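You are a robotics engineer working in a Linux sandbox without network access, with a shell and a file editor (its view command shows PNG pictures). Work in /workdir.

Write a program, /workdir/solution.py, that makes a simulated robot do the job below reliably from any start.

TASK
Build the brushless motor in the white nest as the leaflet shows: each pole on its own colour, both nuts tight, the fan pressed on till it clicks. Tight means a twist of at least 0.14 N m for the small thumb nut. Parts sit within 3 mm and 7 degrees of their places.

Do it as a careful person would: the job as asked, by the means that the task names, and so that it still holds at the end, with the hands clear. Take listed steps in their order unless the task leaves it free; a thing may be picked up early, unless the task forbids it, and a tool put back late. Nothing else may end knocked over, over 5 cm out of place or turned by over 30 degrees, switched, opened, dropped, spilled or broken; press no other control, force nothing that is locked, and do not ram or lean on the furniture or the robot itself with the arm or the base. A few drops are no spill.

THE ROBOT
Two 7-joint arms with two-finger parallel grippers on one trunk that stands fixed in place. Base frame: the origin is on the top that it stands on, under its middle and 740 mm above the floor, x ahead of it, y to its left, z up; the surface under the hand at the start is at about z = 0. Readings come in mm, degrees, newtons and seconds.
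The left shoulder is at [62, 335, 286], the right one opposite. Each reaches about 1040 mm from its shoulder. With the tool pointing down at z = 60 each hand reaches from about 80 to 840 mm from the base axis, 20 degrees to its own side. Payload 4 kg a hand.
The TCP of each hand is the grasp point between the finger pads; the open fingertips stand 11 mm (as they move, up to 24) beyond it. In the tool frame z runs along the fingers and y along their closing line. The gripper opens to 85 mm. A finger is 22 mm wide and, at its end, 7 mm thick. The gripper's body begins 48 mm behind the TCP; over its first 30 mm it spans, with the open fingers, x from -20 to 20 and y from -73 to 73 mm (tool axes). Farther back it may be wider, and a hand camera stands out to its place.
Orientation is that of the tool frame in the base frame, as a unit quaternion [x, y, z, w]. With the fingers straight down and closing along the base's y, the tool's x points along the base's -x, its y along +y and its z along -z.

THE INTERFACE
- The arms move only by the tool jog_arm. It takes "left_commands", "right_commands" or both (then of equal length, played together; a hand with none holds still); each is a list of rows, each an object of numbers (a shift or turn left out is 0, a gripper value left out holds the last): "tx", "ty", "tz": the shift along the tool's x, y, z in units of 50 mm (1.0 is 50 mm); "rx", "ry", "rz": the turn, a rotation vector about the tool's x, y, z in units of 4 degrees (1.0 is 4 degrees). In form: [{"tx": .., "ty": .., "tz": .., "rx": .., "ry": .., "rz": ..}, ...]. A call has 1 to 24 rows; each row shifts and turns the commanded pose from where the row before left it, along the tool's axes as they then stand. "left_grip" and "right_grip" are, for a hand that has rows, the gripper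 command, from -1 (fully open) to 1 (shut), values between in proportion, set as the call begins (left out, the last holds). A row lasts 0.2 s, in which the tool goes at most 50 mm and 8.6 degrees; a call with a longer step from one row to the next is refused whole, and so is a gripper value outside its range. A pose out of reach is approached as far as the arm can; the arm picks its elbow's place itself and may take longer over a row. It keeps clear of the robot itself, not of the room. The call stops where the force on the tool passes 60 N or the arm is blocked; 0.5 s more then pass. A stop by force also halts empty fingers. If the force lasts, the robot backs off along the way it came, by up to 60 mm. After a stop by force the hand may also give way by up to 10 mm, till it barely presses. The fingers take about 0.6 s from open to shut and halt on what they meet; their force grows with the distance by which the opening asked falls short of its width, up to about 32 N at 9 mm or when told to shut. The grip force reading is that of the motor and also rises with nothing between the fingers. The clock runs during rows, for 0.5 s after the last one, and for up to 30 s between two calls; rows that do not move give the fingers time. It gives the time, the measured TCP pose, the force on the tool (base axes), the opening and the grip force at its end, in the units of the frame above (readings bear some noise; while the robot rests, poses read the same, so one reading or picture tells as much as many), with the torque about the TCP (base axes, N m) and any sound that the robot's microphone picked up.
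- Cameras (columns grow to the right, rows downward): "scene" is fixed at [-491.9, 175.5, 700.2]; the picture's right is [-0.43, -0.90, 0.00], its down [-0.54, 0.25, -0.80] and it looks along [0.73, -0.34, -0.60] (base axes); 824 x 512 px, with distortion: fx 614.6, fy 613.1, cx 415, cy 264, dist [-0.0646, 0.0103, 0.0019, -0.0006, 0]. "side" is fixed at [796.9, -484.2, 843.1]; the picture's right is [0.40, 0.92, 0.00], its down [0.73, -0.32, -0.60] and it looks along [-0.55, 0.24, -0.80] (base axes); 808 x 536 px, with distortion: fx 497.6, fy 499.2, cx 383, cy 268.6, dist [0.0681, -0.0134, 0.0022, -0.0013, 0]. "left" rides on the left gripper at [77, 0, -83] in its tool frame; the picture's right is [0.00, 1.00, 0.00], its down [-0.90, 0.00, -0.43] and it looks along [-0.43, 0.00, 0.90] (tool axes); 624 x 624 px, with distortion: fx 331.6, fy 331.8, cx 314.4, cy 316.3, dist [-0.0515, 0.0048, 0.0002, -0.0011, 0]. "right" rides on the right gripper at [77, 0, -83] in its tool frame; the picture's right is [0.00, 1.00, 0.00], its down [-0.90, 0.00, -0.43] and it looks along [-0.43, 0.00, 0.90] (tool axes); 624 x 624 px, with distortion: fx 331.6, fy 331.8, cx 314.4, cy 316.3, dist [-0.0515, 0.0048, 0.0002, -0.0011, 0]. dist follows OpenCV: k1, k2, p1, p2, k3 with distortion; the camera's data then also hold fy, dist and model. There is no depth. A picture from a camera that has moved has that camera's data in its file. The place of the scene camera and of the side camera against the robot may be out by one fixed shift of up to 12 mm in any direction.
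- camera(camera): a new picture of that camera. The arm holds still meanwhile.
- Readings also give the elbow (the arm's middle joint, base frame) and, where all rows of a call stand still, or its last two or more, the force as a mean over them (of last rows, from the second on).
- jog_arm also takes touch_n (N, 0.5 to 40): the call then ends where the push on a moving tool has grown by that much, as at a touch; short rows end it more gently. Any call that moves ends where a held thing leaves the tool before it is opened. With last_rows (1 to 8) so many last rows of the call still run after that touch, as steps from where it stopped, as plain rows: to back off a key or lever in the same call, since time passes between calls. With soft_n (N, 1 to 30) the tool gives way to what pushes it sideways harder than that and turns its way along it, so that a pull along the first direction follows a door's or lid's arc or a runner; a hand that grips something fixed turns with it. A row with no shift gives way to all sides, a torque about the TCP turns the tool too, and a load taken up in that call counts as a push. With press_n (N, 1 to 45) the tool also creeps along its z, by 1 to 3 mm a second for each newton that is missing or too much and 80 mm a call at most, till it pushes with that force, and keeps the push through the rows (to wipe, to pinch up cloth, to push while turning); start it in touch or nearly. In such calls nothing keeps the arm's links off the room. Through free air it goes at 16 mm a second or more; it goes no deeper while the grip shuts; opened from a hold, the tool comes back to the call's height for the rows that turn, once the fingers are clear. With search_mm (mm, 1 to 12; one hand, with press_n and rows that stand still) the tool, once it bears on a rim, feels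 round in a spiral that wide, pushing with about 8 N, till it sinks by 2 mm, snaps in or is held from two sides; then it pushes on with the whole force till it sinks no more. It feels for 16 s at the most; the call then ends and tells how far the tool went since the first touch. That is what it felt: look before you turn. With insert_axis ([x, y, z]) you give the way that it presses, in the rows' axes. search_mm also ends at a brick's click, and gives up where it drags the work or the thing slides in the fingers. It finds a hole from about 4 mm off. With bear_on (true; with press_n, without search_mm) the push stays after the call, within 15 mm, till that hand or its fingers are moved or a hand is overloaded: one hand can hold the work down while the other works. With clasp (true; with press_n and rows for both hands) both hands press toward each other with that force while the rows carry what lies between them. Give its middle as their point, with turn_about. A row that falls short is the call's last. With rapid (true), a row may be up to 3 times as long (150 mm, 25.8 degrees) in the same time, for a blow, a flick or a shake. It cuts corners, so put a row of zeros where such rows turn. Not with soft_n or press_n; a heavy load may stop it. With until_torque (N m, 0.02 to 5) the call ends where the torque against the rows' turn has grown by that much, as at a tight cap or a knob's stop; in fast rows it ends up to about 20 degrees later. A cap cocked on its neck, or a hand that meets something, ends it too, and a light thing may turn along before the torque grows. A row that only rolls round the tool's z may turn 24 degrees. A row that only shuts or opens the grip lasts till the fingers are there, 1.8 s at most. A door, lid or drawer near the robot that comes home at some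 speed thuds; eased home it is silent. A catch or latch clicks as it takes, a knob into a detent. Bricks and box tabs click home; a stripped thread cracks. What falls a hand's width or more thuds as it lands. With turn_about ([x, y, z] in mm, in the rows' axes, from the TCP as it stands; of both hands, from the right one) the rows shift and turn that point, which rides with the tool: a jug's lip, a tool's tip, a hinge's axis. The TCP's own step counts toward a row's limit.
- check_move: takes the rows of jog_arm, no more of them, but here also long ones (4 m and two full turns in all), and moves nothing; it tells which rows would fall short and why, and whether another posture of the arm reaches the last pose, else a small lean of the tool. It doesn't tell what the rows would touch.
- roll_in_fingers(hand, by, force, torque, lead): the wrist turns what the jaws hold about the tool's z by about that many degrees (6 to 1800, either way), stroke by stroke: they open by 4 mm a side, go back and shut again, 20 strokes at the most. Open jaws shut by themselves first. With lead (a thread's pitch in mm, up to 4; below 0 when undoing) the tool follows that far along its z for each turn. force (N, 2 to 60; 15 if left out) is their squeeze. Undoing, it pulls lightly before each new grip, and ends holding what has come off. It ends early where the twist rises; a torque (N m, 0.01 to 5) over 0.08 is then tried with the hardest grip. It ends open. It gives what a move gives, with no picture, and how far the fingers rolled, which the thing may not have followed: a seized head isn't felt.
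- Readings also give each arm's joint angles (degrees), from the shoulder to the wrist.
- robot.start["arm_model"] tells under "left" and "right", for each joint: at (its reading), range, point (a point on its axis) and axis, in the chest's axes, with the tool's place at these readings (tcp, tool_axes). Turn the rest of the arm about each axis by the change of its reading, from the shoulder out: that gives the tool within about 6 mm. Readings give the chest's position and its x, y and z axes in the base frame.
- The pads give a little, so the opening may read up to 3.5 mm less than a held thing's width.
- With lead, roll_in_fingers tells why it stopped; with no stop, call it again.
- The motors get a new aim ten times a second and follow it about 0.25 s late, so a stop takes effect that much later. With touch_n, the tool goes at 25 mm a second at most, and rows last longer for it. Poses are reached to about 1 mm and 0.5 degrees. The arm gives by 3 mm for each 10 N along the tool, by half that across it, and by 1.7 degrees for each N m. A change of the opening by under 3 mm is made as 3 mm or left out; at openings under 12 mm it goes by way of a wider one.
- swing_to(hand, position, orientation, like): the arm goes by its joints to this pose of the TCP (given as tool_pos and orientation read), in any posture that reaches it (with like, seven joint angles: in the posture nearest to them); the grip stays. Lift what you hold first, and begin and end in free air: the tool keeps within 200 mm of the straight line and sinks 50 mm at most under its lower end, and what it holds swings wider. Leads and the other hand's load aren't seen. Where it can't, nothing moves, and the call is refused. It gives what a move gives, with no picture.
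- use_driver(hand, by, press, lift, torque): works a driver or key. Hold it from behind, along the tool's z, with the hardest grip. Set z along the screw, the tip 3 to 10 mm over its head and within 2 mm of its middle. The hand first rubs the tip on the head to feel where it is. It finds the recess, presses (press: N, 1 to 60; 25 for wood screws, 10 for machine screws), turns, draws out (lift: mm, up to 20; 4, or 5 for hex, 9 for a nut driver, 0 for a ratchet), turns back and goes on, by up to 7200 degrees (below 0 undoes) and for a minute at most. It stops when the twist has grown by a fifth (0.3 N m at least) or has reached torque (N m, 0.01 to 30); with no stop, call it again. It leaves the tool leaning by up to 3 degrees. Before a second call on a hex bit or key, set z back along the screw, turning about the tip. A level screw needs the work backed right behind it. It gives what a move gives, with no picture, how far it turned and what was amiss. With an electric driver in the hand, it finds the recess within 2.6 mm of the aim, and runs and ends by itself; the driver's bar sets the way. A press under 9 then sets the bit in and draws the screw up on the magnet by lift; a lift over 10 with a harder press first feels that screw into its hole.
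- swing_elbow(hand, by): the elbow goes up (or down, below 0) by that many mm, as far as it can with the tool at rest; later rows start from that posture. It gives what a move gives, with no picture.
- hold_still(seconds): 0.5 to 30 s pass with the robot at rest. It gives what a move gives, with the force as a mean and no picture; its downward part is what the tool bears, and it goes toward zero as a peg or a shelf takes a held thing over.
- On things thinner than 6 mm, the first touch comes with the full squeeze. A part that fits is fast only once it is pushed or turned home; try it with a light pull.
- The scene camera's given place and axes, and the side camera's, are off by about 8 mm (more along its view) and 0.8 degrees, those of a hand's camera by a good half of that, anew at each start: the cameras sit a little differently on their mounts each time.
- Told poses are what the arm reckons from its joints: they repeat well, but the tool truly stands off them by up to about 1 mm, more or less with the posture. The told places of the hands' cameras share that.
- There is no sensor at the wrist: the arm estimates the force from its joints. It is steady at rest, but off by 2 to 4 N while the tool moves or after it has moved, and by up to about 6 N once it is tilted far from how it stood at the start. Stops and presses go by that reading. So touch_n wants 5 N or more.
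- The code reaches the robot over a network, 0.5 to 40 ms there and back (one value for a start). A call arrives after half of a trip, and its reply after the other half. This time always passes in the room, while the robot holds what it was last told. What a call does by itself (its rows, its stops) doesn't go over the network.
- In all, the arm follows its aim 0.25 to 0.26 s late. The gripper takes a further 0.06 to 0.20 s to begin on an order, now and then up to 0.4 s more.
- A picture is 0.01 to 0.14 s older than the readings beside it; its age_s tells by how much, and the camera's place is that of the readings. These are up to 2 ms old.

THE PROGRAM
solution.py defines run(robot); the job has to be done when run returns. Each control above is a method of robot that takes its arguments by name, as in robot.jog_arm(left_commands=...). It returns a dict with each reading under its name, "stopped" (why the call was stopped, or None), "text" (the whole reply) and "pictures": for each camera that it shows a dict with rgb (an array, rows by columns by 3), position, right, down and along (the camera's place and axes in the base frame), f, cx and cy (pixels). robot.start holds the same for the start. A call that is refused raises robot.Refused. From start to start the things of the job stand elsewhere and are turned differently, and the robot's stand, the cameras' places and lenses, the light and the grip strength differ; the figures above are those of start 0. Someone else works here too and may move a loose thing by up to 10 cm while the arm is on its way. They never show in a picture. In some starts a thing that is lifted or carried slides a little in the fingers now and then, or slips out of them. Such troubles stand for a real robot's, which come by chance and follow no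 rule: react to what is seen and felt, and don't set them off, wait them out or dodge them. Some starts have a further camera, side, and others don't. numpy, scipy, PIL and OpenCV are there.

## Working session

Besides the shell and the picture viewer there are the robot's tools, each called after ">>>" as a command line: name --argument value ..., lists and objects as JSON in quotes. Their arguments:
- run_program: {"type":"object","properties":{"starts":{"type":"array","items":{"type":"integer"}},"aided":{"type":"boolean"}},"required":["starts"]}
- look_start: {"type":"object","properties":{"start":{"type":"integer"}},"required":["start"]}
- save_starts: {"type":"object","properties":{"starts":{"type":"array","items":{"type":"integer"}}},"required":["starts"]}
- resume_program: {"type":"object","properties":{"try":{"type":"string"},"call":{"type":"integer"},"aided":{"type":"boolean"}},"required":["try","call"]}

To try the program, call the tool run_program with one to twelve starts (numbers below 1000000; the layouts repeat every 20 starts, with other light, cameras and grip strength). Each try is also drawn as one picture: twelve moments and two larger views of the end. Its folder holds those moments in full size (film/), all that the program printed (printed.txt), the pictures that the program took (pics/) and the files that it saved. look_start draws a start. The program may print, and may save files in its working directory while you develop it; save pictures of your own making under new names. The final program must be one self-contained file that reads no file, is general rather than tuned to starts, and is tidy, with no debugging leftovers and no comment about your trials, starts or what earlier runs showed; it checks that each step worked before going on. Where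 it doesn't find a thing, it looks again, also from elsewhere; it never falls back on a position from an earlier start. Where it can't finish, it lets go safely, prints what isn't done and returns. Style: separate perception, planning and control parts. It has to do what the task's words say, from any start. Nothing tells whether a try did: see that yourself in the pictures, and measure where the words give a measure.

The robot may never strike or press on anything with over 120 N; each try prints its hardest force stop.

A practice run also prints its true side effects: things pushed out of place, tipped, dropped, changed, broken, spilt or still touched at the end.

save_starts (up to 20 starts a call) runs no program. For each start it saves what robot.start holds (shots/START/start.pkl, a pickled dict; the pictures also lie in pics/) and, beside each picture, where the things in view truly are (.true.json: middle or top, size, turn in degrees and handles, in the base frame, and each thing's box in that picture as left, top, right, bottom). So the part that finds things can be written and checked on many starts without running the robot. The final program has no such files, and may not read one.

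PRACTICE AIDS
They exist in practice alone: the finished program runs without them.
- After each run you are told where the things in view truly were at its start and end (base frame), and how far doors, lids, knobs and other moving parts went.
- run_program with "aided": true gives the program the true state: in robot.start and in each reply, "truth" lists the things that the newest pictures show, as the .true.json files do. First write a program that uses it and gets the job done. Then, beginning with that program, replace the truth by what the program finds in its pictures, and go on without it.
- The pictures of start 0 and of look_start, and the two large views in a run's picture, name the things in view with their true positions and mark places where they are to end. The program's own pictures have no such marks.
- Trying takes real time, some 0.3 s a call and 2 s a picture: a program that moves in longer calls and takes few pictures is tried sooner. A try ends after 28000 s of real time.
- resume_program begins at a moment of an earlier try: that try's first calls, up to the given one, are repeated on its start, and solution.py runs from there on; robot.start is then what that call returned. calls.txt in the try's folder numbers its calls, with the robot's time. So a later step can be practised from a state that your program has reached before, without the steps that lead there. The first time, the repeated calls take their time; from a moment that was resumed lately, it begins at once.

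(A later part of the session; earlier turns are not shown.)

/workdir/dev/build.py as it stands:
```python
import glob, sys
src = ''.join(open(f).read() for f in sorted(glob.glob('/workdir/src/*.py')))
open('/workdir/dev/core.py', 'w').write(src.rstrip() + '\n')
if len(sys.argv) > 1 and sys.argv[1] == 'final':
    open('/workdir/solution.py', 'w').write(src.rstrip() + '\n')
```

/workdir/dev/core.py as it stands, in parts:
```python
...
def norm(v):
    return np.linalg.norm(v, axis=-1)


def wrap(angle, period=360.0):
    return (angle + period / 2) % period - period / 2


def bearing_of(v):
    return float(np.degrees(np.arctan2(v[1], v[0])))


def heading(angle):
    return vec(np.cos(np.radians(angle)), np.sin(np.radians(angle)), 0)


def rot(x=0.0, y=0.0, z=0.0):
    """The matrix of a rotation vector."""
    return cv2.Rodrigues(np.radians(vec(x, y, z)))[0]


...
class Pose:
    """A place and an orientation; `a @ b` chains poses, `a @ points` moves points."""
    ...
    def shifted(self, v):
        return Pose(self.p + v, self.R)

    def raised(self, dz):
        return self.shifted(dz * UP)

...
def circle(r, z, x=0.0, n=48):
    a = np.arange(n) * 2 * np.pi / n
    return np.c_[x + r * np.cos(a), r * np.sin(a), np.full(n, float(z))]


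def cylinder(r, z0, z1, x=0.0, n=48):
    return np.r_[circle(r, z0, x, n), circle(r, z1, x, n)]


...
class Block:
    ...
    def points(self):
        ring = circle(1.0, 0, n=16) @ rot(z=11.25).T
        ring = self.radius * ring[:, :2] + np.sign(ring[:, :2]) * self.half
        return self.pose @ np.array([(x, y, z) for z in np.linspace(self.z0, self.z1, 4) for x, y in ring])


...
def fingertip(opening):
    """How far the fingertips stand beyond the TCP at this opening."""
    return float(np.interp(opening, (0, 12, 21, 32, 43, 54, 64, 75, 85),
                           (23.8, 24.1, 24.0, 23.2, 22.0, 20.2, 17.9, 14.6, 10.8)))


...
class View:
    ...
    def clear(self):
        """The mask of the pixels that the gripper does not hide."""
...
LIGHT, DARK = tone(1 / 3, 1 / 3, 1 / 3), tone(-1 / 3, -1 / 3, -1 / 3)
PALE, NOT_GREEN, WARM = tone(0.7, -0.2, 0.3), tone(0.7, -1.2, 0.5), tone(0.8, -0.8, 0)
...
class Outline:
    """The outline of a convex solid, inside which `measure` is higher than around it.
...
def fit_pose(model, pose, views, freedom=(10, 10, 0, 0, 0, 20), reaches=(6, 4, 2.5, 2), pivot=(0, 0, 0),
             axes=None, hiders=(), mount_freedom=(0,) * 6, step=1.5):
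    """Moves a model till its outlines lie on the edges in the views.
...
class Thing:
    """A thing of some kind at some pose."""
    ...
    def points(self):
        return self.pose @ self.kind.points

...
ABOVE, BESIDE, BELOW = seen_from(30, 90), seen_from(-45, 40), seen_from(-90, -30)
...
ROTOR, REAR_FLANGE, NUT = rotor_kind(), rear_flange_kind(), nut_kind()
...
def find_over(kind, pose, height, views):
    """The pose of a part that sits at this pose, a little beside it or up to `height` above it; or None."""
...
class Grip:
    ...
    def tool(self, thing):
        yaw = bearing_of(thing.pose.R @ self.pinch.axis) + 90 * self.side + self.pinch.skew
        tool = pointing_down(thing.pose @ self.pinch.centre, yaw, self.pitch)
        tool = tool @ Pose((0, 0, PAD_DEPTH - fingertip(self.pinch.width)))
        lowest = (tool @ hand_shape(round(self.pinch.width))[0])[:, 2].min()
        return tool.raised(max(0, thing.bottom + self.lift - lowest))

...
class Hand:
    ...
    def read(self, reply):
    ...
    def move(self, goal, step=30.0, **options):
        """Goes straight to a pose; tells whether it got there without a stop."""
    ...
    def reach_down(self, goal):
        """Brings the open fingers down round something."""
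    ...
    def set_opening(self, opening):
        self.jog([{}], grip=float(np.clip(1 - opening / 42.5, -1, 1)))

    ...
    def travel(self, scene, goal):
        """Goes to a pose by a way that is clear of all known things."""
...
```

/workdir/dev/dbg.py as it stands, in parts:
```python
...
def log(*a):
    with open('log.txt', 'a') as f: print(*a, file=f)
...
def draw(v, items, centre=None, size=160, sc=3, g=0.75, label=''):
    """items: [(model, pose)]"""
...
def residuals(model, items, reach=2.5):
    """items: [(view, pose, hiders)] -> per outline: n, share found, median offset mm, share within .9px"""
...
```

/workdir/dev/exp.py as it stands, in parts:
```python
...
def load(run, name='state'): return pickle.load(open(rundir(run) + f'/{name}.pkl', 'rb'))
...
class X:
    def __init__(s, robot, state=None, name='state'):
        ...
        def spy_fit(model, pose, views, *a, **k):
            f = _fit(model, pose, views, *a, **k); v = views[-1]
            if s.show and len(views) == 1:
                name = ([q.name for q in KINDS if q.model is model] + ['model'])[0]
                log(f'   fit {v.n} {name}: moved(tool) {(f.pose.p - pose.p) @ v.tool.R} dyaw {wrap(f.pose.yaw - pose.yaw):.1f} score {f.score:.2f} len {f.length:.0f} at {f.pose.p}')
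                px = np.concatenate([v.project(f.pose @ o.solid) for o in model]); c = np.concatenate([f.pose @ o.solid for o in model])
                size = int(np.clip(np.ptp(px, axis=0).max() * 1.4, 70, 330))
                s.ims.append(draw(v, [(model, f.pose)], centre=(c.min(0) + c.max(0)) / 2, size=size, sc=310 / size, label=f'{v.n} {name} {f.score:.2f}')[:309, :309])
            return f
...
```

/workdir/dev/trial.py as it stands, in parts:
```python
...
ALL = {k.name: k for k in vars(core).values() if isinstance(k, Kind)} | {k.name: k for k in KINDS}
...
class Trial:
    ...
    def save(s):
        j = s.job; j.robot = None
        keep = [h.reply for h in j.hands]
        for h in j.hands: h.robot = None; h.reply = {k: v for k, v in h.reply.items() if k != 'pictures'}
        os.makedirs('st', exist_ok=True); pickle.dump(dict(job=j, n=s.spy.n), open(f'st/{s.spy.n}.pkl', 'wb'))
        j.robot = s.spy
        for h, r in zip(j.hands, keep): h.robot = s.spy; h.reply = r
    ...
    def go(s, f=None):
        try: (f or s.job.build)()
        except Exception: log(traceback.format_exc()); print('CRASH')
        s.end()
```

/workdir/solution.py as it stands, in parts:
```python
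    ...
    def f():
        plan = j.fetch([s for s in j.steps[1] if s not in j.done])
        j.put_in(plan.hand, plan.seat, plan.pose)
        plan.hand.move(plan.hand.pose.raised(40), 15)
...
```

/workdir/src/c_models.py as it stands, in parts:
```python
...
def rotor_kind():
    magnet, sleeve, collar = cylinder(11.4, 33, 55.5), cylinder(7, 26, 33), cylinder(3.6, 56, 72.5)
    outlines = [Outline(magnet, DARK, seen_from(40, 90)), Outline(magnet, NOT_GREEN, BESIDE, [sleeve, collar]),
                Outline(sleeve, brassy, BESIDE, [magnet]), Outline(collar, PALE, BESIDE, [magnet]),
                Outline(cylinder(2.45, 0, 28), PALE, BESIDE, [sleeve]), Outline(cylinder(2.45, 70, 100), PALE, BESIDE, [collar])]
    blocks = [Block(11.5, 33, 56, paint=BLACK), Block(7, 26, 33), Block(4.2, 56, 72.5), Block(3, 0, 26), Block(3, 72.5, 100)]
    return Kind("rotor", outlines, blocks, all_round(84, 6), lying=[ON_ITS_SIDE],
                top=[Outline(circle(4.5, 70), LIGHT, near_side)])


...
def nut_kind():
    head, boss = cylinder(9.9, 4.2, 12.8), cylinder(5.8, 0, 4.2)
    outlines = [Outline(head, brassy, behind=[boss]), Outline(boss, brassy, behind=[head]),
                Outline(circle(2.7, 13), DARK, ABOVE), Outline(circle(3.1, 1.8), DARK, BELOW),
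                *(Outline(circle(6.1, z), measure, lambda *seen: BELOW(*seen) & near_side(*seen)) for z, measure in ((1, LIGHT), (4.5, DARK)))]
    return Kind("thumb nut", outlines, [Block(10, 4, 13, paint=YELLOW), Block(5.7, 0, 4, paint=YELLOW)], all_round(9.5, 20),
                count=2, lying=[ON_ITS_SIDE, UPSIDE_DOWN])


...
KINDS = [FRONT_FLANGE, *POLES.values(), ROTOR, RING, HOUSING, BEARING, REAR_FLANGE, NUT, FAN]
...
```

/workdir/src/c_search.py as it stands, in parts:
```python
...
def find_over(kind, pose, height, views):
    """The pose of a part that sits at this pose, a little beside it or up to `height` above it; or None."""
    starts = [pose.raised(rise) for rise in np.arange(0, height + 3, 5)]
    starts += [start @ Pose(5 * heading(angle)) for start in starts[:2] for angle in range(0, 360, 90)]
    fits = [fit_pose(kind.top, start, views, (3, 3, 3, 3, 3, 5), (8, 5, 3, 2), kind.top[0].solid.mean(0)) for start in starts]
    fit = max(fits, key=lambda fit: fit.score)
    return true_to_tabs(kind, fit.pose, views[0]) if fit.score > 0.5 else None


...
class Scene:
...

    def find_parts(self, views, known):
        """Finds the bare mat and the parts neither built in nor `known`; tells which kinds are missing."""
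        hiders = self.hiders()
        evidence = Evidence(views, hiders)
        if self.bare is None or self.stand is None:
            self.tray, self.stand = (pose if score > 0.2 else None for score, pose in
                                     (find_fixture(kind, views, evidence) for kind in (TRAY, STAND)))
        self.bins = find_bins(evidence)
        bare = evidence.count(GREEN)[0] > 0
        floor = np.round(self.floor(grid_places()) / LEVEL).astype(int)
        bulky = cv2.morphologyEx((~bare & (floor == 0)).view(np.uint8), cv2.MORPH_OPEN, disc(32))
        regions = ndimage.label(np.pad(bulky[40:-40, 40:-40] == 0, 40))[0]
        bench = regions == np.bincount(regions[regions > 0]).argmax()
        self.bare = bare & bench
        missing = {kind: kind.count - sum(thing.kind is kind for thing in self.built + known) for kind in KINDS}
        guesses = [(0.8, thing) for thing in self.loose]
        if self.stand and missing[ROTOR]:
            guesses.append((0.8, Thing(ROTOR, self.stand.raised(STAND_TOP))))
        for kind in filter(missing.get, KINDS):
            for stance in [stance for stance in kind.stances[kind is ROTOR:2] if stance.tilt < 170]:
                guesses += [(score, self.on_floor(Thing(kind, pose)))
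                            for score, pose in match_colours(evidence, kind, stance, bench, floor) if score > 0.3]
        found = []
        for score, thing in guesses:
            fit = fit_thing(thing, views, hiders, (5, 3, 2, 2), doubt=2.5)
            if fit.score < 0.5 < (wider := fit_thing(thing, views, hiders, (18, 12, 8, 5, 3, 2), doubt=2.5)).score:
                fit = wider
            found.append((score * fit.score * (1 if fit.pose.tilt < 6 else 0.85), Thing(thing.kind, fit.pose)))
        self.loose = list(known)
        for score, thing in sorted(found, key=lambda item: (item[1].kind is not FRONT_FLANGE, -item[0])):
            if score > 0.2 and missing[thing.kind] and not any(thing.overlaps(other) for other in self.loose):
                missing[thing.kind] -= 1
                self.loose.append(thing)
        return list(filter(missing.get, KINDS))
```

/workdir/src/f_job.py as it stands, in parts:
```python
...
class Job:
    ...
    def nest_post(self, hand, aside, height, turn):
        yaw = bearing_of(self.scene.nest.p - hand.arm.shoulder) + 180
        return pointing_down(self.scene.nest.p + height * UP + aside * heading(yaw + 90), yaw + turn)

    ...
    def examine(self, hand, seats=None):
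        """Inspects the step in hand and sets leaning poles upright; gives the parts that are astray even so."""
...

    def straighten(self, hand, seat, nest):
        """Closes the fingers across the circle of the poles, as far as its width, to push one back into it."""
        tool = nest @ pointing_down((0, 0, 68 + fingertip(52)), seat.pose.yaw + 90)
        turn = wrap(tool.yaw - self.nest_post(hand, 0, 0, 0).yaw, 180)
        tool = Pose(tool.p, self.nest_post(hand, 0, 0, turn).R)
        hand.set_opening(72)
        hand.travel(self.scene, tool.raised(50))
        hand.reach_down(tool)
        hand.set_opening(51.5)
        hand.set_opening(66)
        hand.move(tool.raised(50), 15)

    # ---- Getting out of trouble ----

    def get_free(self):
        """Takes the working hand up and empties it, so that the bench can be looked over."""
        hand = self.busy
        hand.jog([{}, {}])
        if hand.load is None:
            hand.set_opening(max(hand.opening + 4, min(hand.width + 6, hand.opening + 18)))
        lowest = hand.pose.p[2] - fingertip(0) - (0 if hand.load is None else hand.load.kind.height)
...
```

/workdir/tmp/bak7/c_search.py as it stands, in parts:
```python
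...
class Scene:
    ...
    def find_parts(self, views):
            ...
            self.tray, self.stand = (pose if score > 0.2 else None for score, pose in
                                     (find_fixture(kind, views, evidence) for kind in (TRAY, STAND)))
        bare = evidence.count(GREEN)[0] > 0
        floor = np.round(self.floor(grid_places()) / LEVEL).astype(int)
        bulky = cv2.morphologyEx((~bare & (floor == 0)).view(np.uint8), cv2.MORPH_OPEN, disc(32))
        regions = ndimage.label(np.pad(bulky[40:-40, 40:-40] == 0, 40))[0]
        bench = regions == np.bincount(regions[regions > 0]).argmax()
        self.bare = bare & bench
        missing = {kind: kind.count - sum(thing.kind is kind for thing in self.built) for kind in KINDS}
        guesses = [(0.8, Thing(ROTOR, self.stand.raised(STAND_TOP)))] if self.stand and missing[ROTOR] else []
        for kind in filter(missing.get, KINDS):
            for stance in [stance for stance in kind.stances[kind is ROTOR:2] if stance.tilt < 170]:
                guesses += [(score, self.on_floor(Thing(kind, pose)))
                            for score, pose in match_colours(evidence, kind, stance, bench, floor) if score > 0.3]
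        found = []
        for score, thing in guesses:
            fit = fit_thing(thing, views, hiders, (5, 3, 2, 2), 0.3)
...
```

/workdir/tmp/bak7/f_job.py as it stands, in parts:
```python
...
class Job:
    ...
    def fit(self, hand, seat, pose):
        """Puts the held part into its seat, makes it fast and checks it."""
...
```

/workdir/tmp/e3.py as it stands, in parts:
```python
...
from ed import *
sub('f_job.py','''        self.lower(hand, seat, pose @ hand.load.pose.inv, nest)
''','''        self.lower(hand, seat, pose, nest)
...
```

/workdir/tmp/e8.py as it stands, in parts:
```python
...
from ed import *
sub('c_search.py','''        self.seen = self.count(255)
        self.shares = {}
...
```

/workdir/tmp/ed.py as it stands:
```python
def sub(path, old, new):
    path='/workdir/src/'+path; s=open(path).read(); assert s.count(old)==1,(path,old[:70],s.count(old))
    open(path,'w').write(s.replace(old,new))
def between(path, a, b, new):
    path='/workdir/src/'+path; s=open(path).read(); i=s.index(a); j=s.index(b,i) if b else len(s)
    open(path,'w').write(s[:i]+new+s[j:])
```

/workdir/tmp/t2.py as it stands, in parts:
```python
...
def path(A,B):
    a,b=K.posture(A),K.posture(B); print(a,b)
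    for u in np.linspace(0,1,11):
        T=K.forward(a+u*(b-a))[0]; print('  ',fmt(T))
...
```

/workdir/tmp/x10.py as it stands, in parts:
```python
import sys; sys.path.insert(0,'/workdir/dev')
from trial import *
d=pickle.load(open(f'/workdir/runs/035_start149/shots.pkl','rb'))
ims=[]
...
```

>>> resume_program --try "035_start149" --call 235 --aided true

```text
start 149: the program ran to its end; ended at 474 s after 40 calls; force stops 0; side effects: none; picture: runs/036_start149/film.png
truly, at the start (base frame, mm): front flange middle [315.0, 349.0, 36.0], turned 18.0 degrees; red stator pole middle [227.0, -133.0, 18.0], turned -91.0 degrees; yellow stator pole middle [368.0, -309.0, 22.0], turned -40.0 degrees; blue stator pole middle [436.0, -49.0, 18.0], turned -49.0 degrees; red stator pole middle [389.0, -110.0, 18.0], turned -38.0 degrees; yellow stator pole middle [179.0, -203.0, 18.0], turned 47.0 degrees; blue stator pole middle [383.0, -53.0, 18.0], turned -159.0 degrees; magnet rotor middle [395.0, 75.0, 56.0], turned -90.0 degrees; connection ring middle [312.0, 215.0, 6.0], turned -99.0 degrees; stator housing middle [163.0, -14.0, 24.0], turned 106.0 degrees; rear bearing middle [246.0, 163.0, 4.0], turned -178.0 degrees; rear flange middle [558.0, -313.0, 5.0], turned -71.0 degrees; small thumb nut middle [199.0, -362.0, 7.0], turned 86.0 degrees; small thumb nut middle [164.0, -271.0, 7.0], turned -76.0 degrees; cooling fan middle [412.0, 300.0, 8.0], turned 68.0 degrees; leaflet middle [610.0, 77.0, 133.0], turned -96.0 degrees
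truly, at the end (base frame, mm): front flange middle [300.0, -50.0, 68.0], turned -90.0 degrees; red stator pole middle [291.0, -34.0, 58.0], turned 120.0 degrees; yellow stator pole middle [282.0, -50.0, 58.0], turned -179.0 degrees; blue stator pole middle [310.0, -34.0, 58.0], turned 60.0 degrees; red stator pole middle [309.0, -67.0, 58.0], turned -60.0 degrees; yellow stator pole middle [318.0, -50.0, 58.0], turned -1.0 degrees; blue stator pole middle [291.0, -66.0, 58.0], turned -120.0 degrees; magnet rotor middle [395.0, 75.0, 56.0], turned -90.0 degrees; connection ring middle [312.0, 215.0, 6.0], turned -99.0 degrees; stator housing middle [163.0, -14.0, 24.0], turned 106.0 degrees; rear bearing middle [246.0, 163.0, 4.0], turned -178.0 degrees; rear flange middle [558.0, -313.0, 5.0], turned -71.0 degrees; small thumb nut middle [199.0, -362.0, 7.0], turned 86.0 degrees; small thumb nut middle [164.0, -271.0, 7.0], turned -76.0 degrees; cooling fan middle [412.0, 300.0, 8.0], turned 68.0 degrees; leaflet middle [610.0, 77.0, 133.0], turned -96.0 degrees
```

```bash
cd /workdir; grep "PEEK\|feel" runs/036_start149/log.txt | cut -c1-260; cut -c1-120 runs/036_start149/moves.txt | tail -9
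```

```text
PEEK {'grip': 0.3411764705882353} [317.9 -49.7 140.9] []
PEEK {} [317.9 -48.5 241.8] []
PEEK {} [290.3 -34.1 169.2] [('red', [290.0, -34.0, 138.0], 1)]
PEEK {} [289.9 -31.  131.3] [('red', [290.0, -31.0, 100.0], 1)]
PEEK {} [289.4 -30.4 130. ] [('red', [289.0, -31.0, 98.0], 1)]
PEEK {} [289.8 -31.2 128.3] [('red', [290.0, -31.0, 97.0], 1)]
PEEK {'touch_n': 6.0} [289.2 -31.5 105.9] [('red', [289.0, -32.0, 74.0], 1)]
    261 feel free [-0.5  2.8 16.3] F[0. 1. 0.]
PEEK {} [291.  -33.3 108.3] [('red', [291.0, -34.0, 77.0], 1)]
PEEK {} [290.9 -33.7 106.7] [('red', [291.0, -34.0, 75.0], 1)]
PEEK {} [291.  -33.4 105.2] [('red', [291.0, -34.0, 74.0], 1)]
PEEK {'touch_n': 6.0} [291.3 -34.2 100.3] [('red', [291.0, -34.0, 69.0], 1)]
    269 feel hit [-0.  -0.5 10.7] F[0. 2. 1.]
PEEK {} [291.3 -34.2 100.3] [('red', [291.0, -34.0, 69.0], 1)]
PEEK {'grip': 0.5764705882352941} [291.  -33.8 100.5] []
PEEK {} [290.8 -33.8 140.4] []
258 jog_a l  at [289.8 -31.2 128.3] F [1.4 1.  0.6] w 12.0 t 463.0  
260 jog_a l {'touch_n': 6.0} at [289.2 -31.5 105.9] F [0.  1.2 0.2] w 12.0 t 466.5  
262 jog_a l  at [291.  -33.3 108.3] F [ 0.   1.9 -0.8] w 12.0 t 467.3  
264 jog_a l  at [290.9 -33.7 106.7] F [0.1 1.5 0.6] w 12.0 t 468.0  
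266 jog_a l  at [291.  -33.4 105.2] F [-0.3  1.  -0.4] w 12.0 t 468.8  
268 jog_a l {'touch_n': 6.0} at [291.3 -34.2 100.3] F [0.3 1.7 0.9] w 12.0 t 470.6 stopped in row 6 (left hand): the for
270 jog_a l  at [291.3 -34.2 100.3] F [0.2 1.5 0.6] w 12.0 t 471.3  
272 jog_a l {'left_grip': 0.58} at [291.  -33.8 100.5] F [0.  1.8 1.1] w 17.7 t 472.8  
274 jog_a l  at [290.8 -33.8 140.4] F [-0.5 -0.5 -2.9] w 17.7 t 473.9  
```

```bash
cd /workdir; cat > tmp/x11.py <<'EOF'
import sys,re; sys.path.insert(0,'/workdir/dev')
from trial import *
out={}
for run in sorted(glob.glob('/workdir/runs/035_*'))+sorted(glob.glob('/workdir/runs/034_*')):
    if not os.path.exists(run+'/shots.pkl'): continue
    d=pickle.load(open(run+'/shots.pkl','rb')); S={v.n:v for v in d['shots']}
    last=max(int(os.path.basename(f)[:-4]) for f in glob.glob(run+'/st/*.pkl')); j=pickle.load(open(f'{run}/st/{last}.pkl','rb'))['job']
    N={h.side:h.nest for h in j.hands}
    for l in open(run+'/log.txt'):
        m=re.match(r'\s+(\d+) check (.*?) (True|False)',l)
        if m and 'pole' not in m[2]:
            v=S[int(m[1])]; k=ALL[m[2]]
            for seat in sum(j.steps,[]):
                if seat.kind is k and any(m[2].split()[-1] in t['name'] and norm(t['centre']-Thing(k,N[v.side]@seat.pose).middle)<4 for t in v.truth):
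                    out.setdefault(k.name,[]).append((v,N[v.side]@seat.pose))
    if '146' in run: out['no rotor']=[(v,N[v.side]@Pose((0,0,14))) for v in d['shots'] if 253<v.n<268][:3]
for L in out.values():
    for v,_ in L: v._clear=None
pickle.dump(out,open('/workdir/tmp/checks.pkl','wb'))
ims=[]
for name,L in out.items():
    k=ALL[name.replace('no ','')]
    F=[(v,fit_pose(k.top,p,[v],(2,2,.3,0,0,3))) for v,p in L]
    print(name,np.array([f.score for v,f in F]).round(2)); print('    ',residuals(k.top,[(v,f.pose) for v,f in F]))
    if name in('rotor','no rotor','thumb nut','bearing'):
        ims+=[draw(v,[(k.top,f.pose)],centre=f.pose@(0,0,k.height*.75),size=110,sc=2.6,label=f'{name} {f.score:.2f}') for v,f in sorted(F,key=lambda a:a[1].score)[:(3 if 'no' in name else 7 if name=='rotor' else 5)]]
save(ims,5)
EOF
python3 tmp/x11.py
```

```text
front flange [0.65 0.62 0.77 0.81 0.7  0.75 0.79 0.74 0.69 0.75 0.65]
     0: n638 f1.00 ok0.89 +0.16 | 1: n750 f1.00 ok0.72 -0.44 | 2: n377 f1.00 ok0.02 -0.75 | 3: n37 f1.00 ok0.81 +0.45 | 4: n158 f1.00 ok0.97 +0.05 | 5: n156 f1.00 ok0.97 +0.09 | 6: n100 f0.96 ok0.66 +0.42 | 7: n152 f1.00 ok0.99 +0.10 | 8: n163 f1.00 ok0.97 +0.05
rotor [1.   1.   0.82 1.   0.94 0.94 1.   0.88 0.82 0.82]
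     0: n173 f1.00 ok0.94 -0.01
connection ring [0.73 0.75 0.72 0.75 0.8  0.53 0.76 0.72 0.75 0.76]
     0: n1915 f0.79 ok0.67 -0.07 | 1: n544 f0.91 ok0.88 -0.06 | 2: n1060 f0.78 ok0.76 -0.01
housing [0.94 0.92 0.94 0.91 0.9  0.92 0.95 0.94 0.92 0.93]
     0: n2500 f0.96 ok0.93 -0.03
bearing [0.78 0.55 0.71 0.84 0.74 0.8  0.77 0.87 0.73 0.89]
     0: n728 f0.96 ok0.71 -0.18 | 1: n440 f0.90 ok0.83 -0.00
rear flange [0.74 0.82 0.77 0.8  0.77 0.72 0.79 0.77 0.78 0.66]
     0: n2785 f0.82 ok0.74 -0.00 | 2: n362 f0.86 ok0.79 -0.01 | 5: n238 f0.82 ok0.71 +0.07 | 7: n255 f0.86 ok0.65 +0.07
thumb nut [0.45 0.49 0.87 0.52 0.94 0.97 0.94 0.97 0.66 0.75 0.96 0.75 0.96 0.65 0.67 0.88 0.67 0.88 0.81 0.84 0.94 0.84 0.94 0.59 0.63 0.87 0.63 0.87 0.82 0.75 0.57 0.82 0.57 0.82 0.89 0.93 0.76 0.93 0.76
 0.43 0.58 0.82 0.58 0.82]
     0: n4707 f0.99 ok0.72 -0.19 | 2: n1155 f0.98 ok0.98 +0.03
fan [0.82 0.72 0.82 0.79 1.   0.81 0.88 0.81 0.99]
     0: n748 f0.88 ok0.85 -0.00
no rotor [0.54 0.71 0.64]
     0: n41 f0.78 ok0.61 -0.07
```

View /workdir/tmp/a.png

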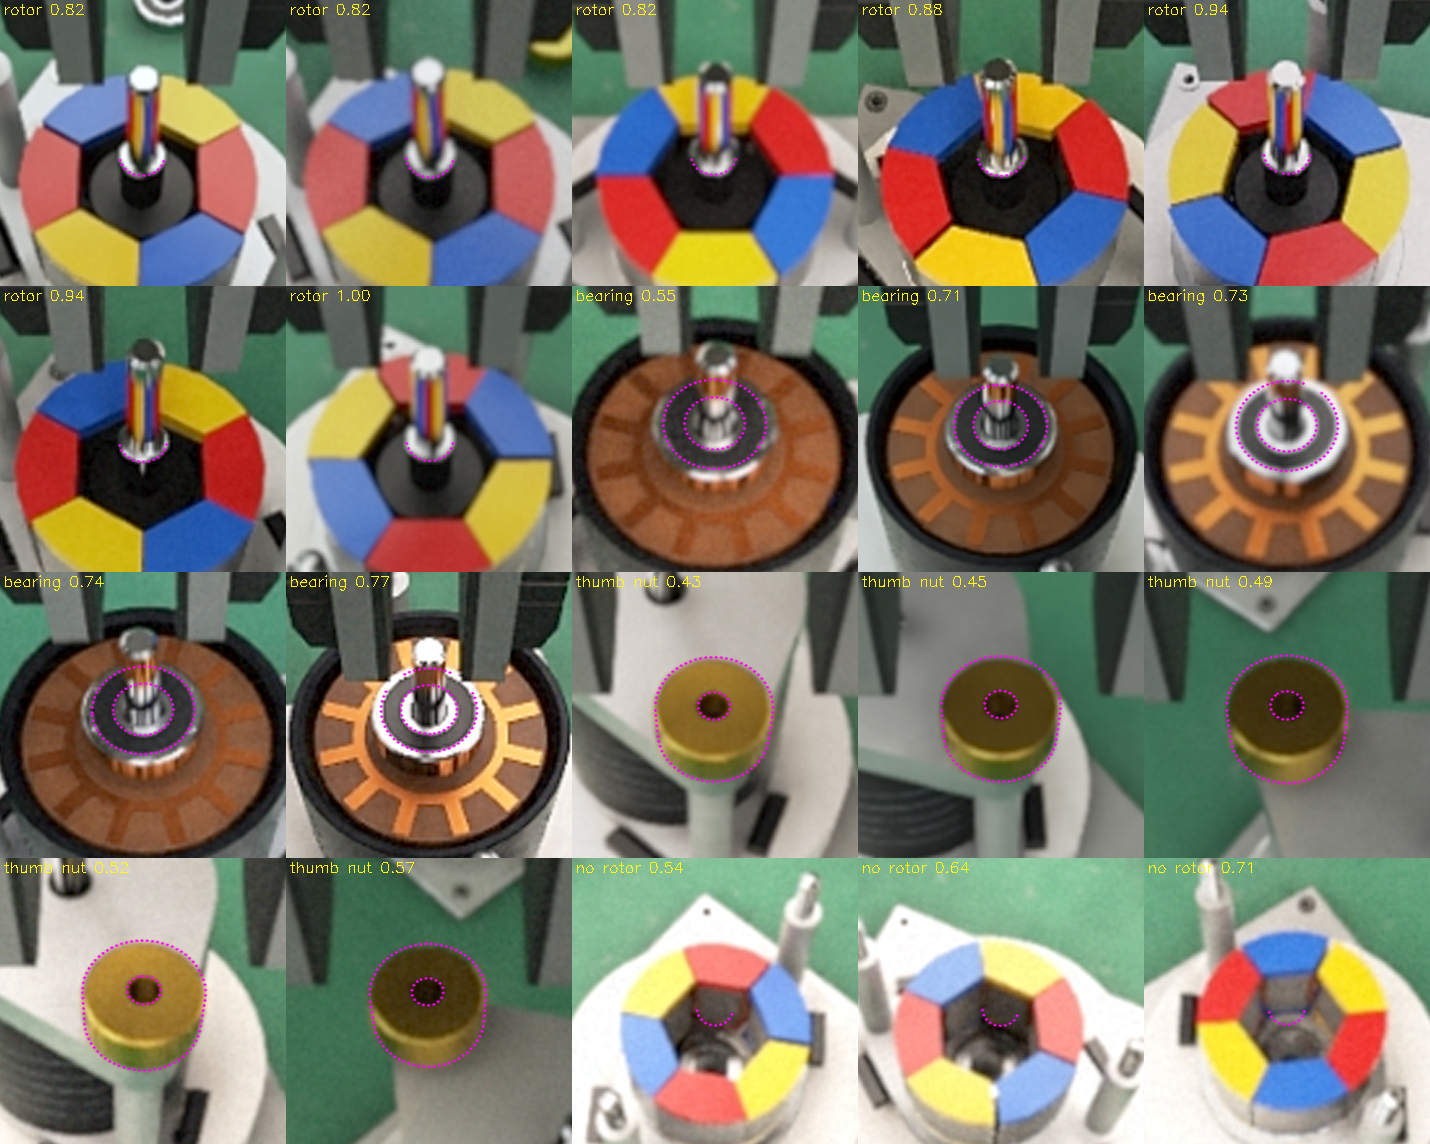

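```bash
cd /workdir; cat > tmp/x12.py <<'EOF'
import sys,re; sys.path.insert(0,'/workdir/dev')
from trial import *
import core
out=pickle.load(open('/workdir/tmp/checks.pkl','rb'))
d=pickle.load(open('/workdir/runs/035_start146/shots.pkl','rb'))
pose=out['no rotor'][0][1]
N=[[v for v in d['shots'] if a<v.n<a+14 and norm(v.tool.p[:2]-pose.p[:2])<5 and v.opening<2][:3] for a in (253,301,351)]
print([len(n) for n in N]); del d
arc=Outline(circle(4.5,70),LIGHT,near_side)
def sides(points,eye): return (points[:,2]>75)&(points[:,2]<98)
C={'arc':[arc],
 'arc+shaftD':[arc,Outline(cylinder(2.95,72,100),DARK,sides)],
 'arc+shaftD+top':[arc,Outline(cylinder(2.95,72,100),DARK,lambda p,e:p[:,2]>75)],
 'arc+shaftV':[arc,Outline(cylinder(2.95,72,100),NOT_GREEN,sides)],
 'arc+magnet':[arc,Outline(circle(11.5,56),LIGHT)],
}
for name,top in C.items():
    F=[(v,fit_pose(top,p,[v],(2,2,.3,0,0,3))) for v,p in out['rotor']]
    print(name,np.array([f.score for v,f in F]),residuals(top,[(v,f.pose) for v,f in F]))
    ROTOR.top=top; S=[]; f0=fit_pose
    def spy(*a,**k):
        f=f0(*a,**k); S.append((round(f.score,2),round(f.pose.p[2]-14))); return f
    core.fit_pose=spy
    for V in N:
        S.clear(); find_over(ROTOR,pose,62,V); print('    absent',sorted(S)[-3:])
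    core.fit_pose=f0
for r in (9.9,9.75,9.65):
    top=[Outline(cylinder(r,4.2,12.8),brassy),Outline(circle(2.7,13),DARK,ABOVE)]
    F=[fit_pose(top,p,[v],(2,2,.3,0,0,3)).score for v,p in out['thumb nut']]; print(r,np.percentile(F,[0,10,50]))
    top=[Outline(np.r_[cylinder(r,5,12),cylinder(r-.8,4.1,12.9)],brassy),Outline(circle(2.7,13),DARK,ABOVE)]
    F=[fit_pose(top,p,[v],(2,2,.3,0,0,3)).score for v,p in out['thumb nut']]; print(r,'chamfer',np.percentile(F,[0,10,50]))
EOF
python3 tmp/x12.py
```

```text
[3, 3, 3]
arc [1.   1.   0.82 1.   0.94 0.94 1.   0.88 0.82 0.82] 0: n173 f1.00 ok0.94 -0.01
    absent [(0.46, 31), (0.49, -1), (0.5, 33)]
    absent [(0.51, 2), (0.52, 1), (0.55, 3)]
    absent [(0.42, 24), (0.44, 4), (0.48, 5)]
arc+shaftD [0.59 0.52 0.74 0.82 0.57 0.85 0.86 0.77 0.77 0.78] 0: n173 f1.00 ok0.86 -0.01 | 1: n348 f0.77 ok0.66 -0.09
    absent [(0.3, 32), (0.31, 3), (0.32, 33)]
    absent [(0.31, 4), (0.32, 3), (0.33, 4)]
    absent [(0.34, 7), (0.35, 2), (0.38, 5)]
arc+shaftD+top [0.49 0.41 0.61 0.72 0.44 0.61 0.64 0.59 0.6  0.61] 0: n173 f1.00 ok0.88 -0.01 | 1: n520 f0.66 ok0.46 -0.13
    absent [(0.31, -2), (0.31, -1), (0.31, 5)]
    absent [(0.27, 9), (0.29, -2), (0.35, 1)]
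    absent [(0.31, 5), (0.31, 6), (0.38, -2)]
arc+shaftV [0.32 0.32 0.92 0.55 0.41 0.85 0.84 0.89 0.83 0.82] 0: n173 f0.92 ok0.68 -0.04 | 1: n348 f0.72 ok0.66 +0.05
    absent [(0.24, 0), (0.24, 1), (0.38, 13)]
    absent [(0.27, 3), (0.28, 2), (0.29, 1)]
    absent [(0.3, 6), (0.31, 4), (0.32, 1)]
arc+magnet [0.37 0.36 0.37 0.46 0.34 0.21 0.38 0.21 0.35 0.25] 0: n172 f0.97 ok0.72 -0.11 | 1: n856 f0.50 ok0.24 -0.34
    absent [(0.21, 53), (0.22, 46), (0.23, 43)]
    absent [(0.19, 2), (0.19, 42), (0.21, 55)]
    absent [(0.23, -11), (0.23, 43), (0.23, 54)]
9.9 [0.43 0.57 0.82]
9.9 chamfer [0.67 0.76 0.9 ]
9.75 [0.56 0.67 0.9 ]
9.75 chamfer [0.51 0.65 0.89]
9.65 [0.68 0.82 0.93]
9.65 chamfer [0.52 0.57 0.83]
```

```bash
cd /workdir; python3 - <<'EOF'
s=open('/workdir/tmp/x12.py').read()
a=s.index("C={"); b=s.index("for name,top")
s=s[:a]+'''sh=Outline(cylinder(2.95,72,100),DARK,sides)
C={'base3':[arc,sh,Outline(circle(3.0,72.5),DARK,near_side)],
 'base3 noshaft':[arc,Outline(circle(3.0,72.5),DARK,near_side)],
 'base2.7 noshaft':[arc,Outline(circle(2.7,73.5),DARK,near_side)],
 'arc2':[arc,arc,sh],
 'r3.1':[arc,Outline(cylinder(3.1,72,100),DARK,sides)],
 'r2.8':[arc,Outline(cylinder(2.8,72,100),DARK,sides)],
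 'rainbow':[arc,Outline(cylinder(2.4,72,100),LIGHT,sides),sh],
}
'''+s[b:s.index("for r in (9.9")]
open('/workdir/tmp/x13.py','w').write(s)
EOF
python3 tmp/x13.py
```

```text
[3, 3, 3]
base3 [0.63 0.44 0.75 0.76 0.48 0.74 0.7  0.67 0.72 0.72] 0: n173 f1.00 ok0.90 -0.04 | 1: n348 f0.77 ok0.66 -0.10 | 2: n117 f0.91 ok0.35 +0.03
    absent [(0.27, 0), (0.29, -3), (0.29, -2)]
    absent [(0.3, 8), (0.31, 1), (0.33, 0)]
    absent [(0.35, 5), (0.35, 6), (0.35, 7)]
base3 noshaft [0.93 0.71 0.82 0.79 0.72 0.66 0.68 0.71 0.76 0.72] 0: n173 f1.00 ok0.94 -0.04 | 1: n117 f0.95 ok0.46 +0.10
    absent [(0.32, 2), (0.34, 3), (0.36, 0)]
    absent [(0.36, -1), (0.37, 3), (0.41, -1)]
    absent [(0.38, 2), (0.38, 3), (0.39, 2)]
base2.7 noshaft [0.83 0.83 0.74 0.71 0.75 0.79 0.74 0.78 0.79 0.68] 0: n173 f1.00 ok0.94 -0.02 | 1: n107 f0.81 ok0.46 +0.34
    absent [(0.3, -9), (0.4, 1), (0.42, 0)]
    absent [(0.33, 4), (0.35, -2), (0.35, 2)]
    absent [(0.37, 4), (0.38, 0), (0.39, 2)]
arc2 [0.68 0.63 0.76 0.86 0.59 0.89 0.87 0.81 0.81 0.8 ] 0: n173 f1.00 ok0.91 -0.00 | 1: n173 f1.00 ok0.91 -0.00 | 2: n348 f0.77 ok0.62 -0.11
    absent [(0.36, 32), (0.36, 33), (0.38, 32)]
    absent [(0.37, 1), (0.37, 5), (0.38, 4)]
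    absent [(0.34, 6), (0.34, 7), (0.37, 2)]
r3.1 [0.58 0.5  0.71 0.81 0.57 0.59 0.88 0.73 0.62 0.62] 0: n173 f0.99 ok0.83 -0.00 | 1: n347 f0.78 ok0.57 -0.20
    absent [(0.3, 31), (0.3, 33), (0.32, -2)]
    absent [(0.33, 1), (0.33, 3), (0.34, 4)]
    absent [(0.31, 7), (0.32, 2), (0.37, 5)]
r2.8 [0.69 0.59 0.76 0.85 0.67 0.75 0.8  0.75 0.78 0.8 ] 0: n173 f0.99 ok0.84 -0.02 | 1: n347 f0.77 ok0.69 +0.01
    absent [(0.29, 31), (0.3, 32), (0.33, 33)]
    absent [(0.31, -1), (0.31, 1), (0.34, 4)]
    absent [(0.32, 6), (0.35, 5), (0.36, 6)]
rainbow [0.48 0.47 0.48 0.55 0.49 0.6  0.7  0.61 0.42 0.46] 0: n173 f1.00 ok0.93 +0.00 | 1: n342 f0.75 ok0.23 -0.42 | 2: n348 f0.77 ok0.59 -0.11
    absent [(0.23, 1), (0.24, 1), (0.27, 0)]
    absent [(0.25, 4), (0.26, 4), (0.26, 5)]
    absent [(0.24, 1), (0.24, 2), (0.25, 2)]
```

```bash
cd /workdir; cat > tmp/e9.py <<'EOF'
import sys; sys.path.insert(0,'/workdir/tmp')
from ed import *
sub('c_models.py','''                top=[Outline(circle(4.5, 70), LIGHT, near_side)])''','''                top=[Outline(circle(4.5, 70), LIGHT, near_side),
                     Outline(cylinder(2.8, 72, 100), DARK, lambda points, _: abs(points[:, 2] - 86.5) < 11.5)])''')
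sub('c_models.py','''cylinder(9.9, 4.2, 12.8), cylinder(5.8''','''cylinder(9.7, 4.2, 12.8), cylinder(5.8''')
sub('c_search.py','''    """The pose of a part that sits at this pose, a little beside it or up to `height` above it; or None."""
    starts = [pose.raised(rise) for rise in np.arange(0, height + 3, 5)]
    starts += [start @ Pose(5 * heading(angle)) for start in starts[:2] for angle in range(0, 360, 90)]
''','''    """The pose of a part that sits at this pose, askew on it or up to `height` above it; or None."""
    starts = [pose.raised(rise) for rise in np.arange(0, height + 3, 5)]
    for start, way in itertools.product(starts[:2], map(heading, range(0, 360, 90))):
        starts += [start @ Pose(5 * way), *(start @ Pose(R=rot(*(lean * way))) for lean in (15, 27))]
''')
sub('c_search.py','''    def find_parts(self, views, known):
        """Finds the bare mat and the parts neither built in nor `known`; tells which kinds are missing."""''',
'''    def find_parts(self, views, astray):
        """Finds the bare mat and the loose parts, which may be those `astray` on the motor; tells the missing kinds."""''')
sub('c_search.py','''for thing in self.built + known) for kind in KINDS}''','''for thing in self.built) for kind in KINDS}''')
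sub('c_search.py','''        found = []
        for score, thing in guesses:
''','''        found = [(0.4, thing) for thing in astray]
        for score, thing in guesses:
''')
sub('c_search.py','''            found.append((score * fit.score * (1 if fit.pose.tilt < 6 else 0.85), Thing(thing.kind, fit.pose)))
        self.loose = list(known)
''','''            score *= fit.score * (1 if fit.pose.tilt < 6 else 0.85)
            if self.built and norm(fit.pose.p[:2] - self.nest.p[:2]) < 45:
                score = min(score, 0.3)
            found.append((score, Thing(thing.kind, fit.pose)))
        self.loose = []
''')
between('f_job.py','    def straighten(','    # ---- Getting out','''    def straighten(self, hand, seat, nest):
        """Pushes a pole that leans outwards back upright, slowly, with the pad of one open finger."""
        outwards = nest.R @ seat.pose.R[:, 0]
        turn = wrap(bearing_of(outwards) + 90 - self.nest_post(hand, 0, 0, 0).yaw, 180)
        tool = Pose(nest @ (0, 0, 64 + fingertip(85)) - 42.5 * outwards, self.nest_post(hand, 0, 0, turn).R)
        hand.set_opening(85)
        hand.travel(self.scene, tool.shifted(50 * outwards).raised(60))
        hand.reach_down(tool.shifted(50 * outwards))
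        hand.move(tool.shifted(25.3 * outwards), 1, touch_n=8)
        hand.move(tool.shifted(35 * outwards), 3)
        hand.move(hand.aim.raised(60), 15)

''')
EOF
python3 tmp/e9.py; python3 dev/build.py; cat > solution.py <<'EOF'
import sys
sys.path.insert(0, '/workdir/dev')
from trial import *
def run(robot):
    T = Trial(robot, '/workdir/runs/035_start149/st/269.pkl'); j = T.job; j.scene.bins = []
    def f():
        j.get_free()
        log('astray', j.examine(j.busy), len(j.done))
    T.go(f)
EOF
python3 - <<'EOF'
import sys; sys.path.insert(0,'/workdir/dev')
from trial import *
import time
d=pickle.load(open(f'/workdir/runs/035_start149/shots.pkl','rb')); j=pickle.load(open('/workdir/runs/035_start149/st/269.pkl','rb'))['job']
for a in (262,269,317,368):
    V=[v for v in d['shots'] if a<v.n<a+12][:3]; h=[h for h in j.hands if h.side==V[0].side][0]
    seat=[s for s in j.steps[1] if s not in j.done][0]; t=time.time()
    p=find_over(seat.kind,h.nest@seat.pose,36,V); print(a,p and ((p.p-(h.nest@seat.pose).p).round(1),p.tilt),time.time()-t)
EOF
```

```text
262 (array([-1.4, -0.6,  2.3]), 24.918890822456238) 0.23333168029785156
269 (array([-1.7, -1.3,  2.1]), 25.292352290506955) 0.2190995216369629
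317 (array([ 3.5,  0.3, -0.3]), 16.036584793409276) 0.22034525871276855
368 (array([ 3. , -0.9,  0.1]), 16.766560948913888) 0.23221826553344727
```

>>> resume_program --try "035_start149" --call 269 --aided true

```text
start 149: the program ran to its end; ended at 558 s after 26 calls; force stops 0; side effects: none; picture: runs/037_start149/film.png
truly, at the start (base frame, mm): front flange middle [315.0, 349.0, 36.0], turned 18.0 degrees; red stator pole middle [227.0, -133.0, 18.0], turned -91.0 degrees; yellow stator pole middle [368.0, -309.0, 22.0], turned -40.0 degrees; blue stator pole middle [436.0, -49.0, 18.0], turned -49.0 degrees; red stator pole middle [389.0, -110.0, 18.0], turned -38.0 degrees; yellow stator pole middle [179.0, -203.0, 18.0], turned 47.0 degrees; blue stator pole middle [383.0, -53.0, 18.0], turned -159.0 degrees; magnet rotor middle [395.0, 75.0, 56.0], turned -90.0 degrees; connection ring middle [312.0, 215.0, 6.0], turned -99.0 degrees; stator housing middle [163.0, -14.0, 24.0], turned 106.0 degrees; rear bearing middle [246.0, 163.0, 4.0], turned -178.0 degrees; rear flange middle [558.0, -313.0, 5.0], turned -71.0 degrees; small thumb nut middle [199.0, -362.0, 7.0], turned 86.0 degrees; small thumb nut middle [164.0, -271.0, 7.0], turned -76.0 degrees; cooling fan middle [412.0, 300.0, 8.0], turned 68.0 degrees; leaflet middle [610.0, 77.0, 133.0], turned -96.0 degrees
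truly, at the end (base frame, mm): front flange middle [300.0, -50.0, 68.0], turned -90.0 degrees; red stator pole middle [291.0, -34.0, 58.0], turned 121.0 degrees; yellow stator pole middle [282.0, -50.0, 58.0], turned -180.0 degrees; blue stator pole middle [309.0, -33.0, 58.0], turned 60.0 degrees; red stator pole middle [309.0, -67.0, 58.0], turned -60.0 degrees; yellow stator pole middle [318.0, -50.0, 58.0], turned -1.0 degrees; blue stator pole middle [291.0, -66.0, 58.0], turned -120.0 degrees; magnet rotor middle [395.0, 75.0, 56.0], turned -90.0 degrees; connection ring middle [312.0, 215.0, 6.0], turned -99.0 degrees; stator housing middle [163.0, -14.0, 24.0], turned 106.0 degrees; rear bearing middle [246.0, 163.0, 4.0], turned -178.0 degrees; rear flange middle [558.0, -313.0, 5.0], turned -71.0 degrees; small thumb nut middle [199.0, -362.0, 7.0], turned 86.0 degrees; small thumb nut middle [164.0, -271.0, 7.0], turned -76.0 degrees; cooling fan middle [412.0, 300.0, 8.0], turned 68.0 degrees; leaflet middle [610.0, 77.0, 133.0], turned -96.0 degrees
```

```bash
cd /workdir && ls && wc -l src/*.py && cat dev/build.py && cat dev/sol_trial.py && tail -30 runs/037_start149/log.txt
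```

```text
dev
pics
runs
shots
solution.py
src
start0
tmp
  162 src/a_base.py
  249 src/b_vision.py
  219 src/c_models.py
  310 src/c_search.py
  461 src/d_plan.py
  151 src/e_control.py
  381 src/f_job.py
 1933 total
import glob, sys
src = ''.join(open(f).read() for f in sorted(glob.glob('/workdir/src/*.py')))
open('/workdir/dev/core.py', 'w').write(src.rstrip() + '\n')
if len(sys.argv) > 1 and sys.argv[1] == 'final':
    open('/workdir/solution.py', 'w').write(src.rstrip() + '\n')
import sys
sys.path.insert(0, '/workdir/dev')
from trial import *
def run(robot):
    Trial(robot).go()
FREE 269
    279 inspect red pole [1.1 0.2 0.5] tilt 1.7 d0.9 s1.00 truth-est [ 0.5 -0.2 -0.1] dyaw 1 tilt 0
    279 inspect yellow pole [0.3 0.1 0.3] tilt 0.9 d1.0 s1.00 truth-est [ 1.   0.2 -0.1] dyaw 0 tilt 0
    279 inspect blue pole [0.6 0.4 0.3] tilt 0.9 d0.7 s1.00 truth-est [ 0.6  0.7 -0.1] dyaw 0 tilt 0
    279 inspect red pole [ 0.4 -0.1  0.3] tilt 1.2 d0.6 s1.00 truth-est [-0.4 -0.3 -0.1] dyaw 0 tilt 0
    279 inspect yellow pole [-1.5 -0.9  2.2] tilt 25.0 d14.4 s1.00 truth-est [6.  0.3 0.9] dyaw 0 tilt 25
    279 inspect blue pole [-0.2  0.1  0.5] tilt 0.1 d0.5 s1.00 truth-est [-0.5 -0.2 -0.1] dyaw 0 tilt 0
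STRAIGHTEN 279 yellow pole
    295 inspect red pole [ 0.5 -0.2  0.5] tilt 0.7 d0.6 s1.00 truth-est [ 0.6 -0.4  0. ] dyaw 1 tilt 0
    295 inspect yellow pole [0.5 0.2 0.3] tilt 0.7 d1.0 s1.00 truth-est [1.1 0.  0. ] dyaw 0 tilt 0
    295 inspect blue pole [-0.1  0.1  0.3] tilt 0.8 d0.6 s1.00 truth-est [0.7 0.5 0. ] dyaw 0 tilt 0
    295 inspect red pole [-0.4 -0.   0.3] tilt 0.2 d0.4 s1.00 truth-est [-0.3 -0.5  0. ] dyaw 0 tilt 0
    295 inspect yellow pole [-0.5  0.5  0.4] tilt 0.3 d0.9 s1.00 truth-est [-0.9  0.1  0. ] dyaw -1 tilt 0
    295 inspect blue pole [ 0.4 -0.1  0.7] tilt 0.9 d0.9 s1.00 truth-est [-0.4  0.6  0. ] dyaw 0 tilt 0
astray [] 7
END 295 t558 real 53
```

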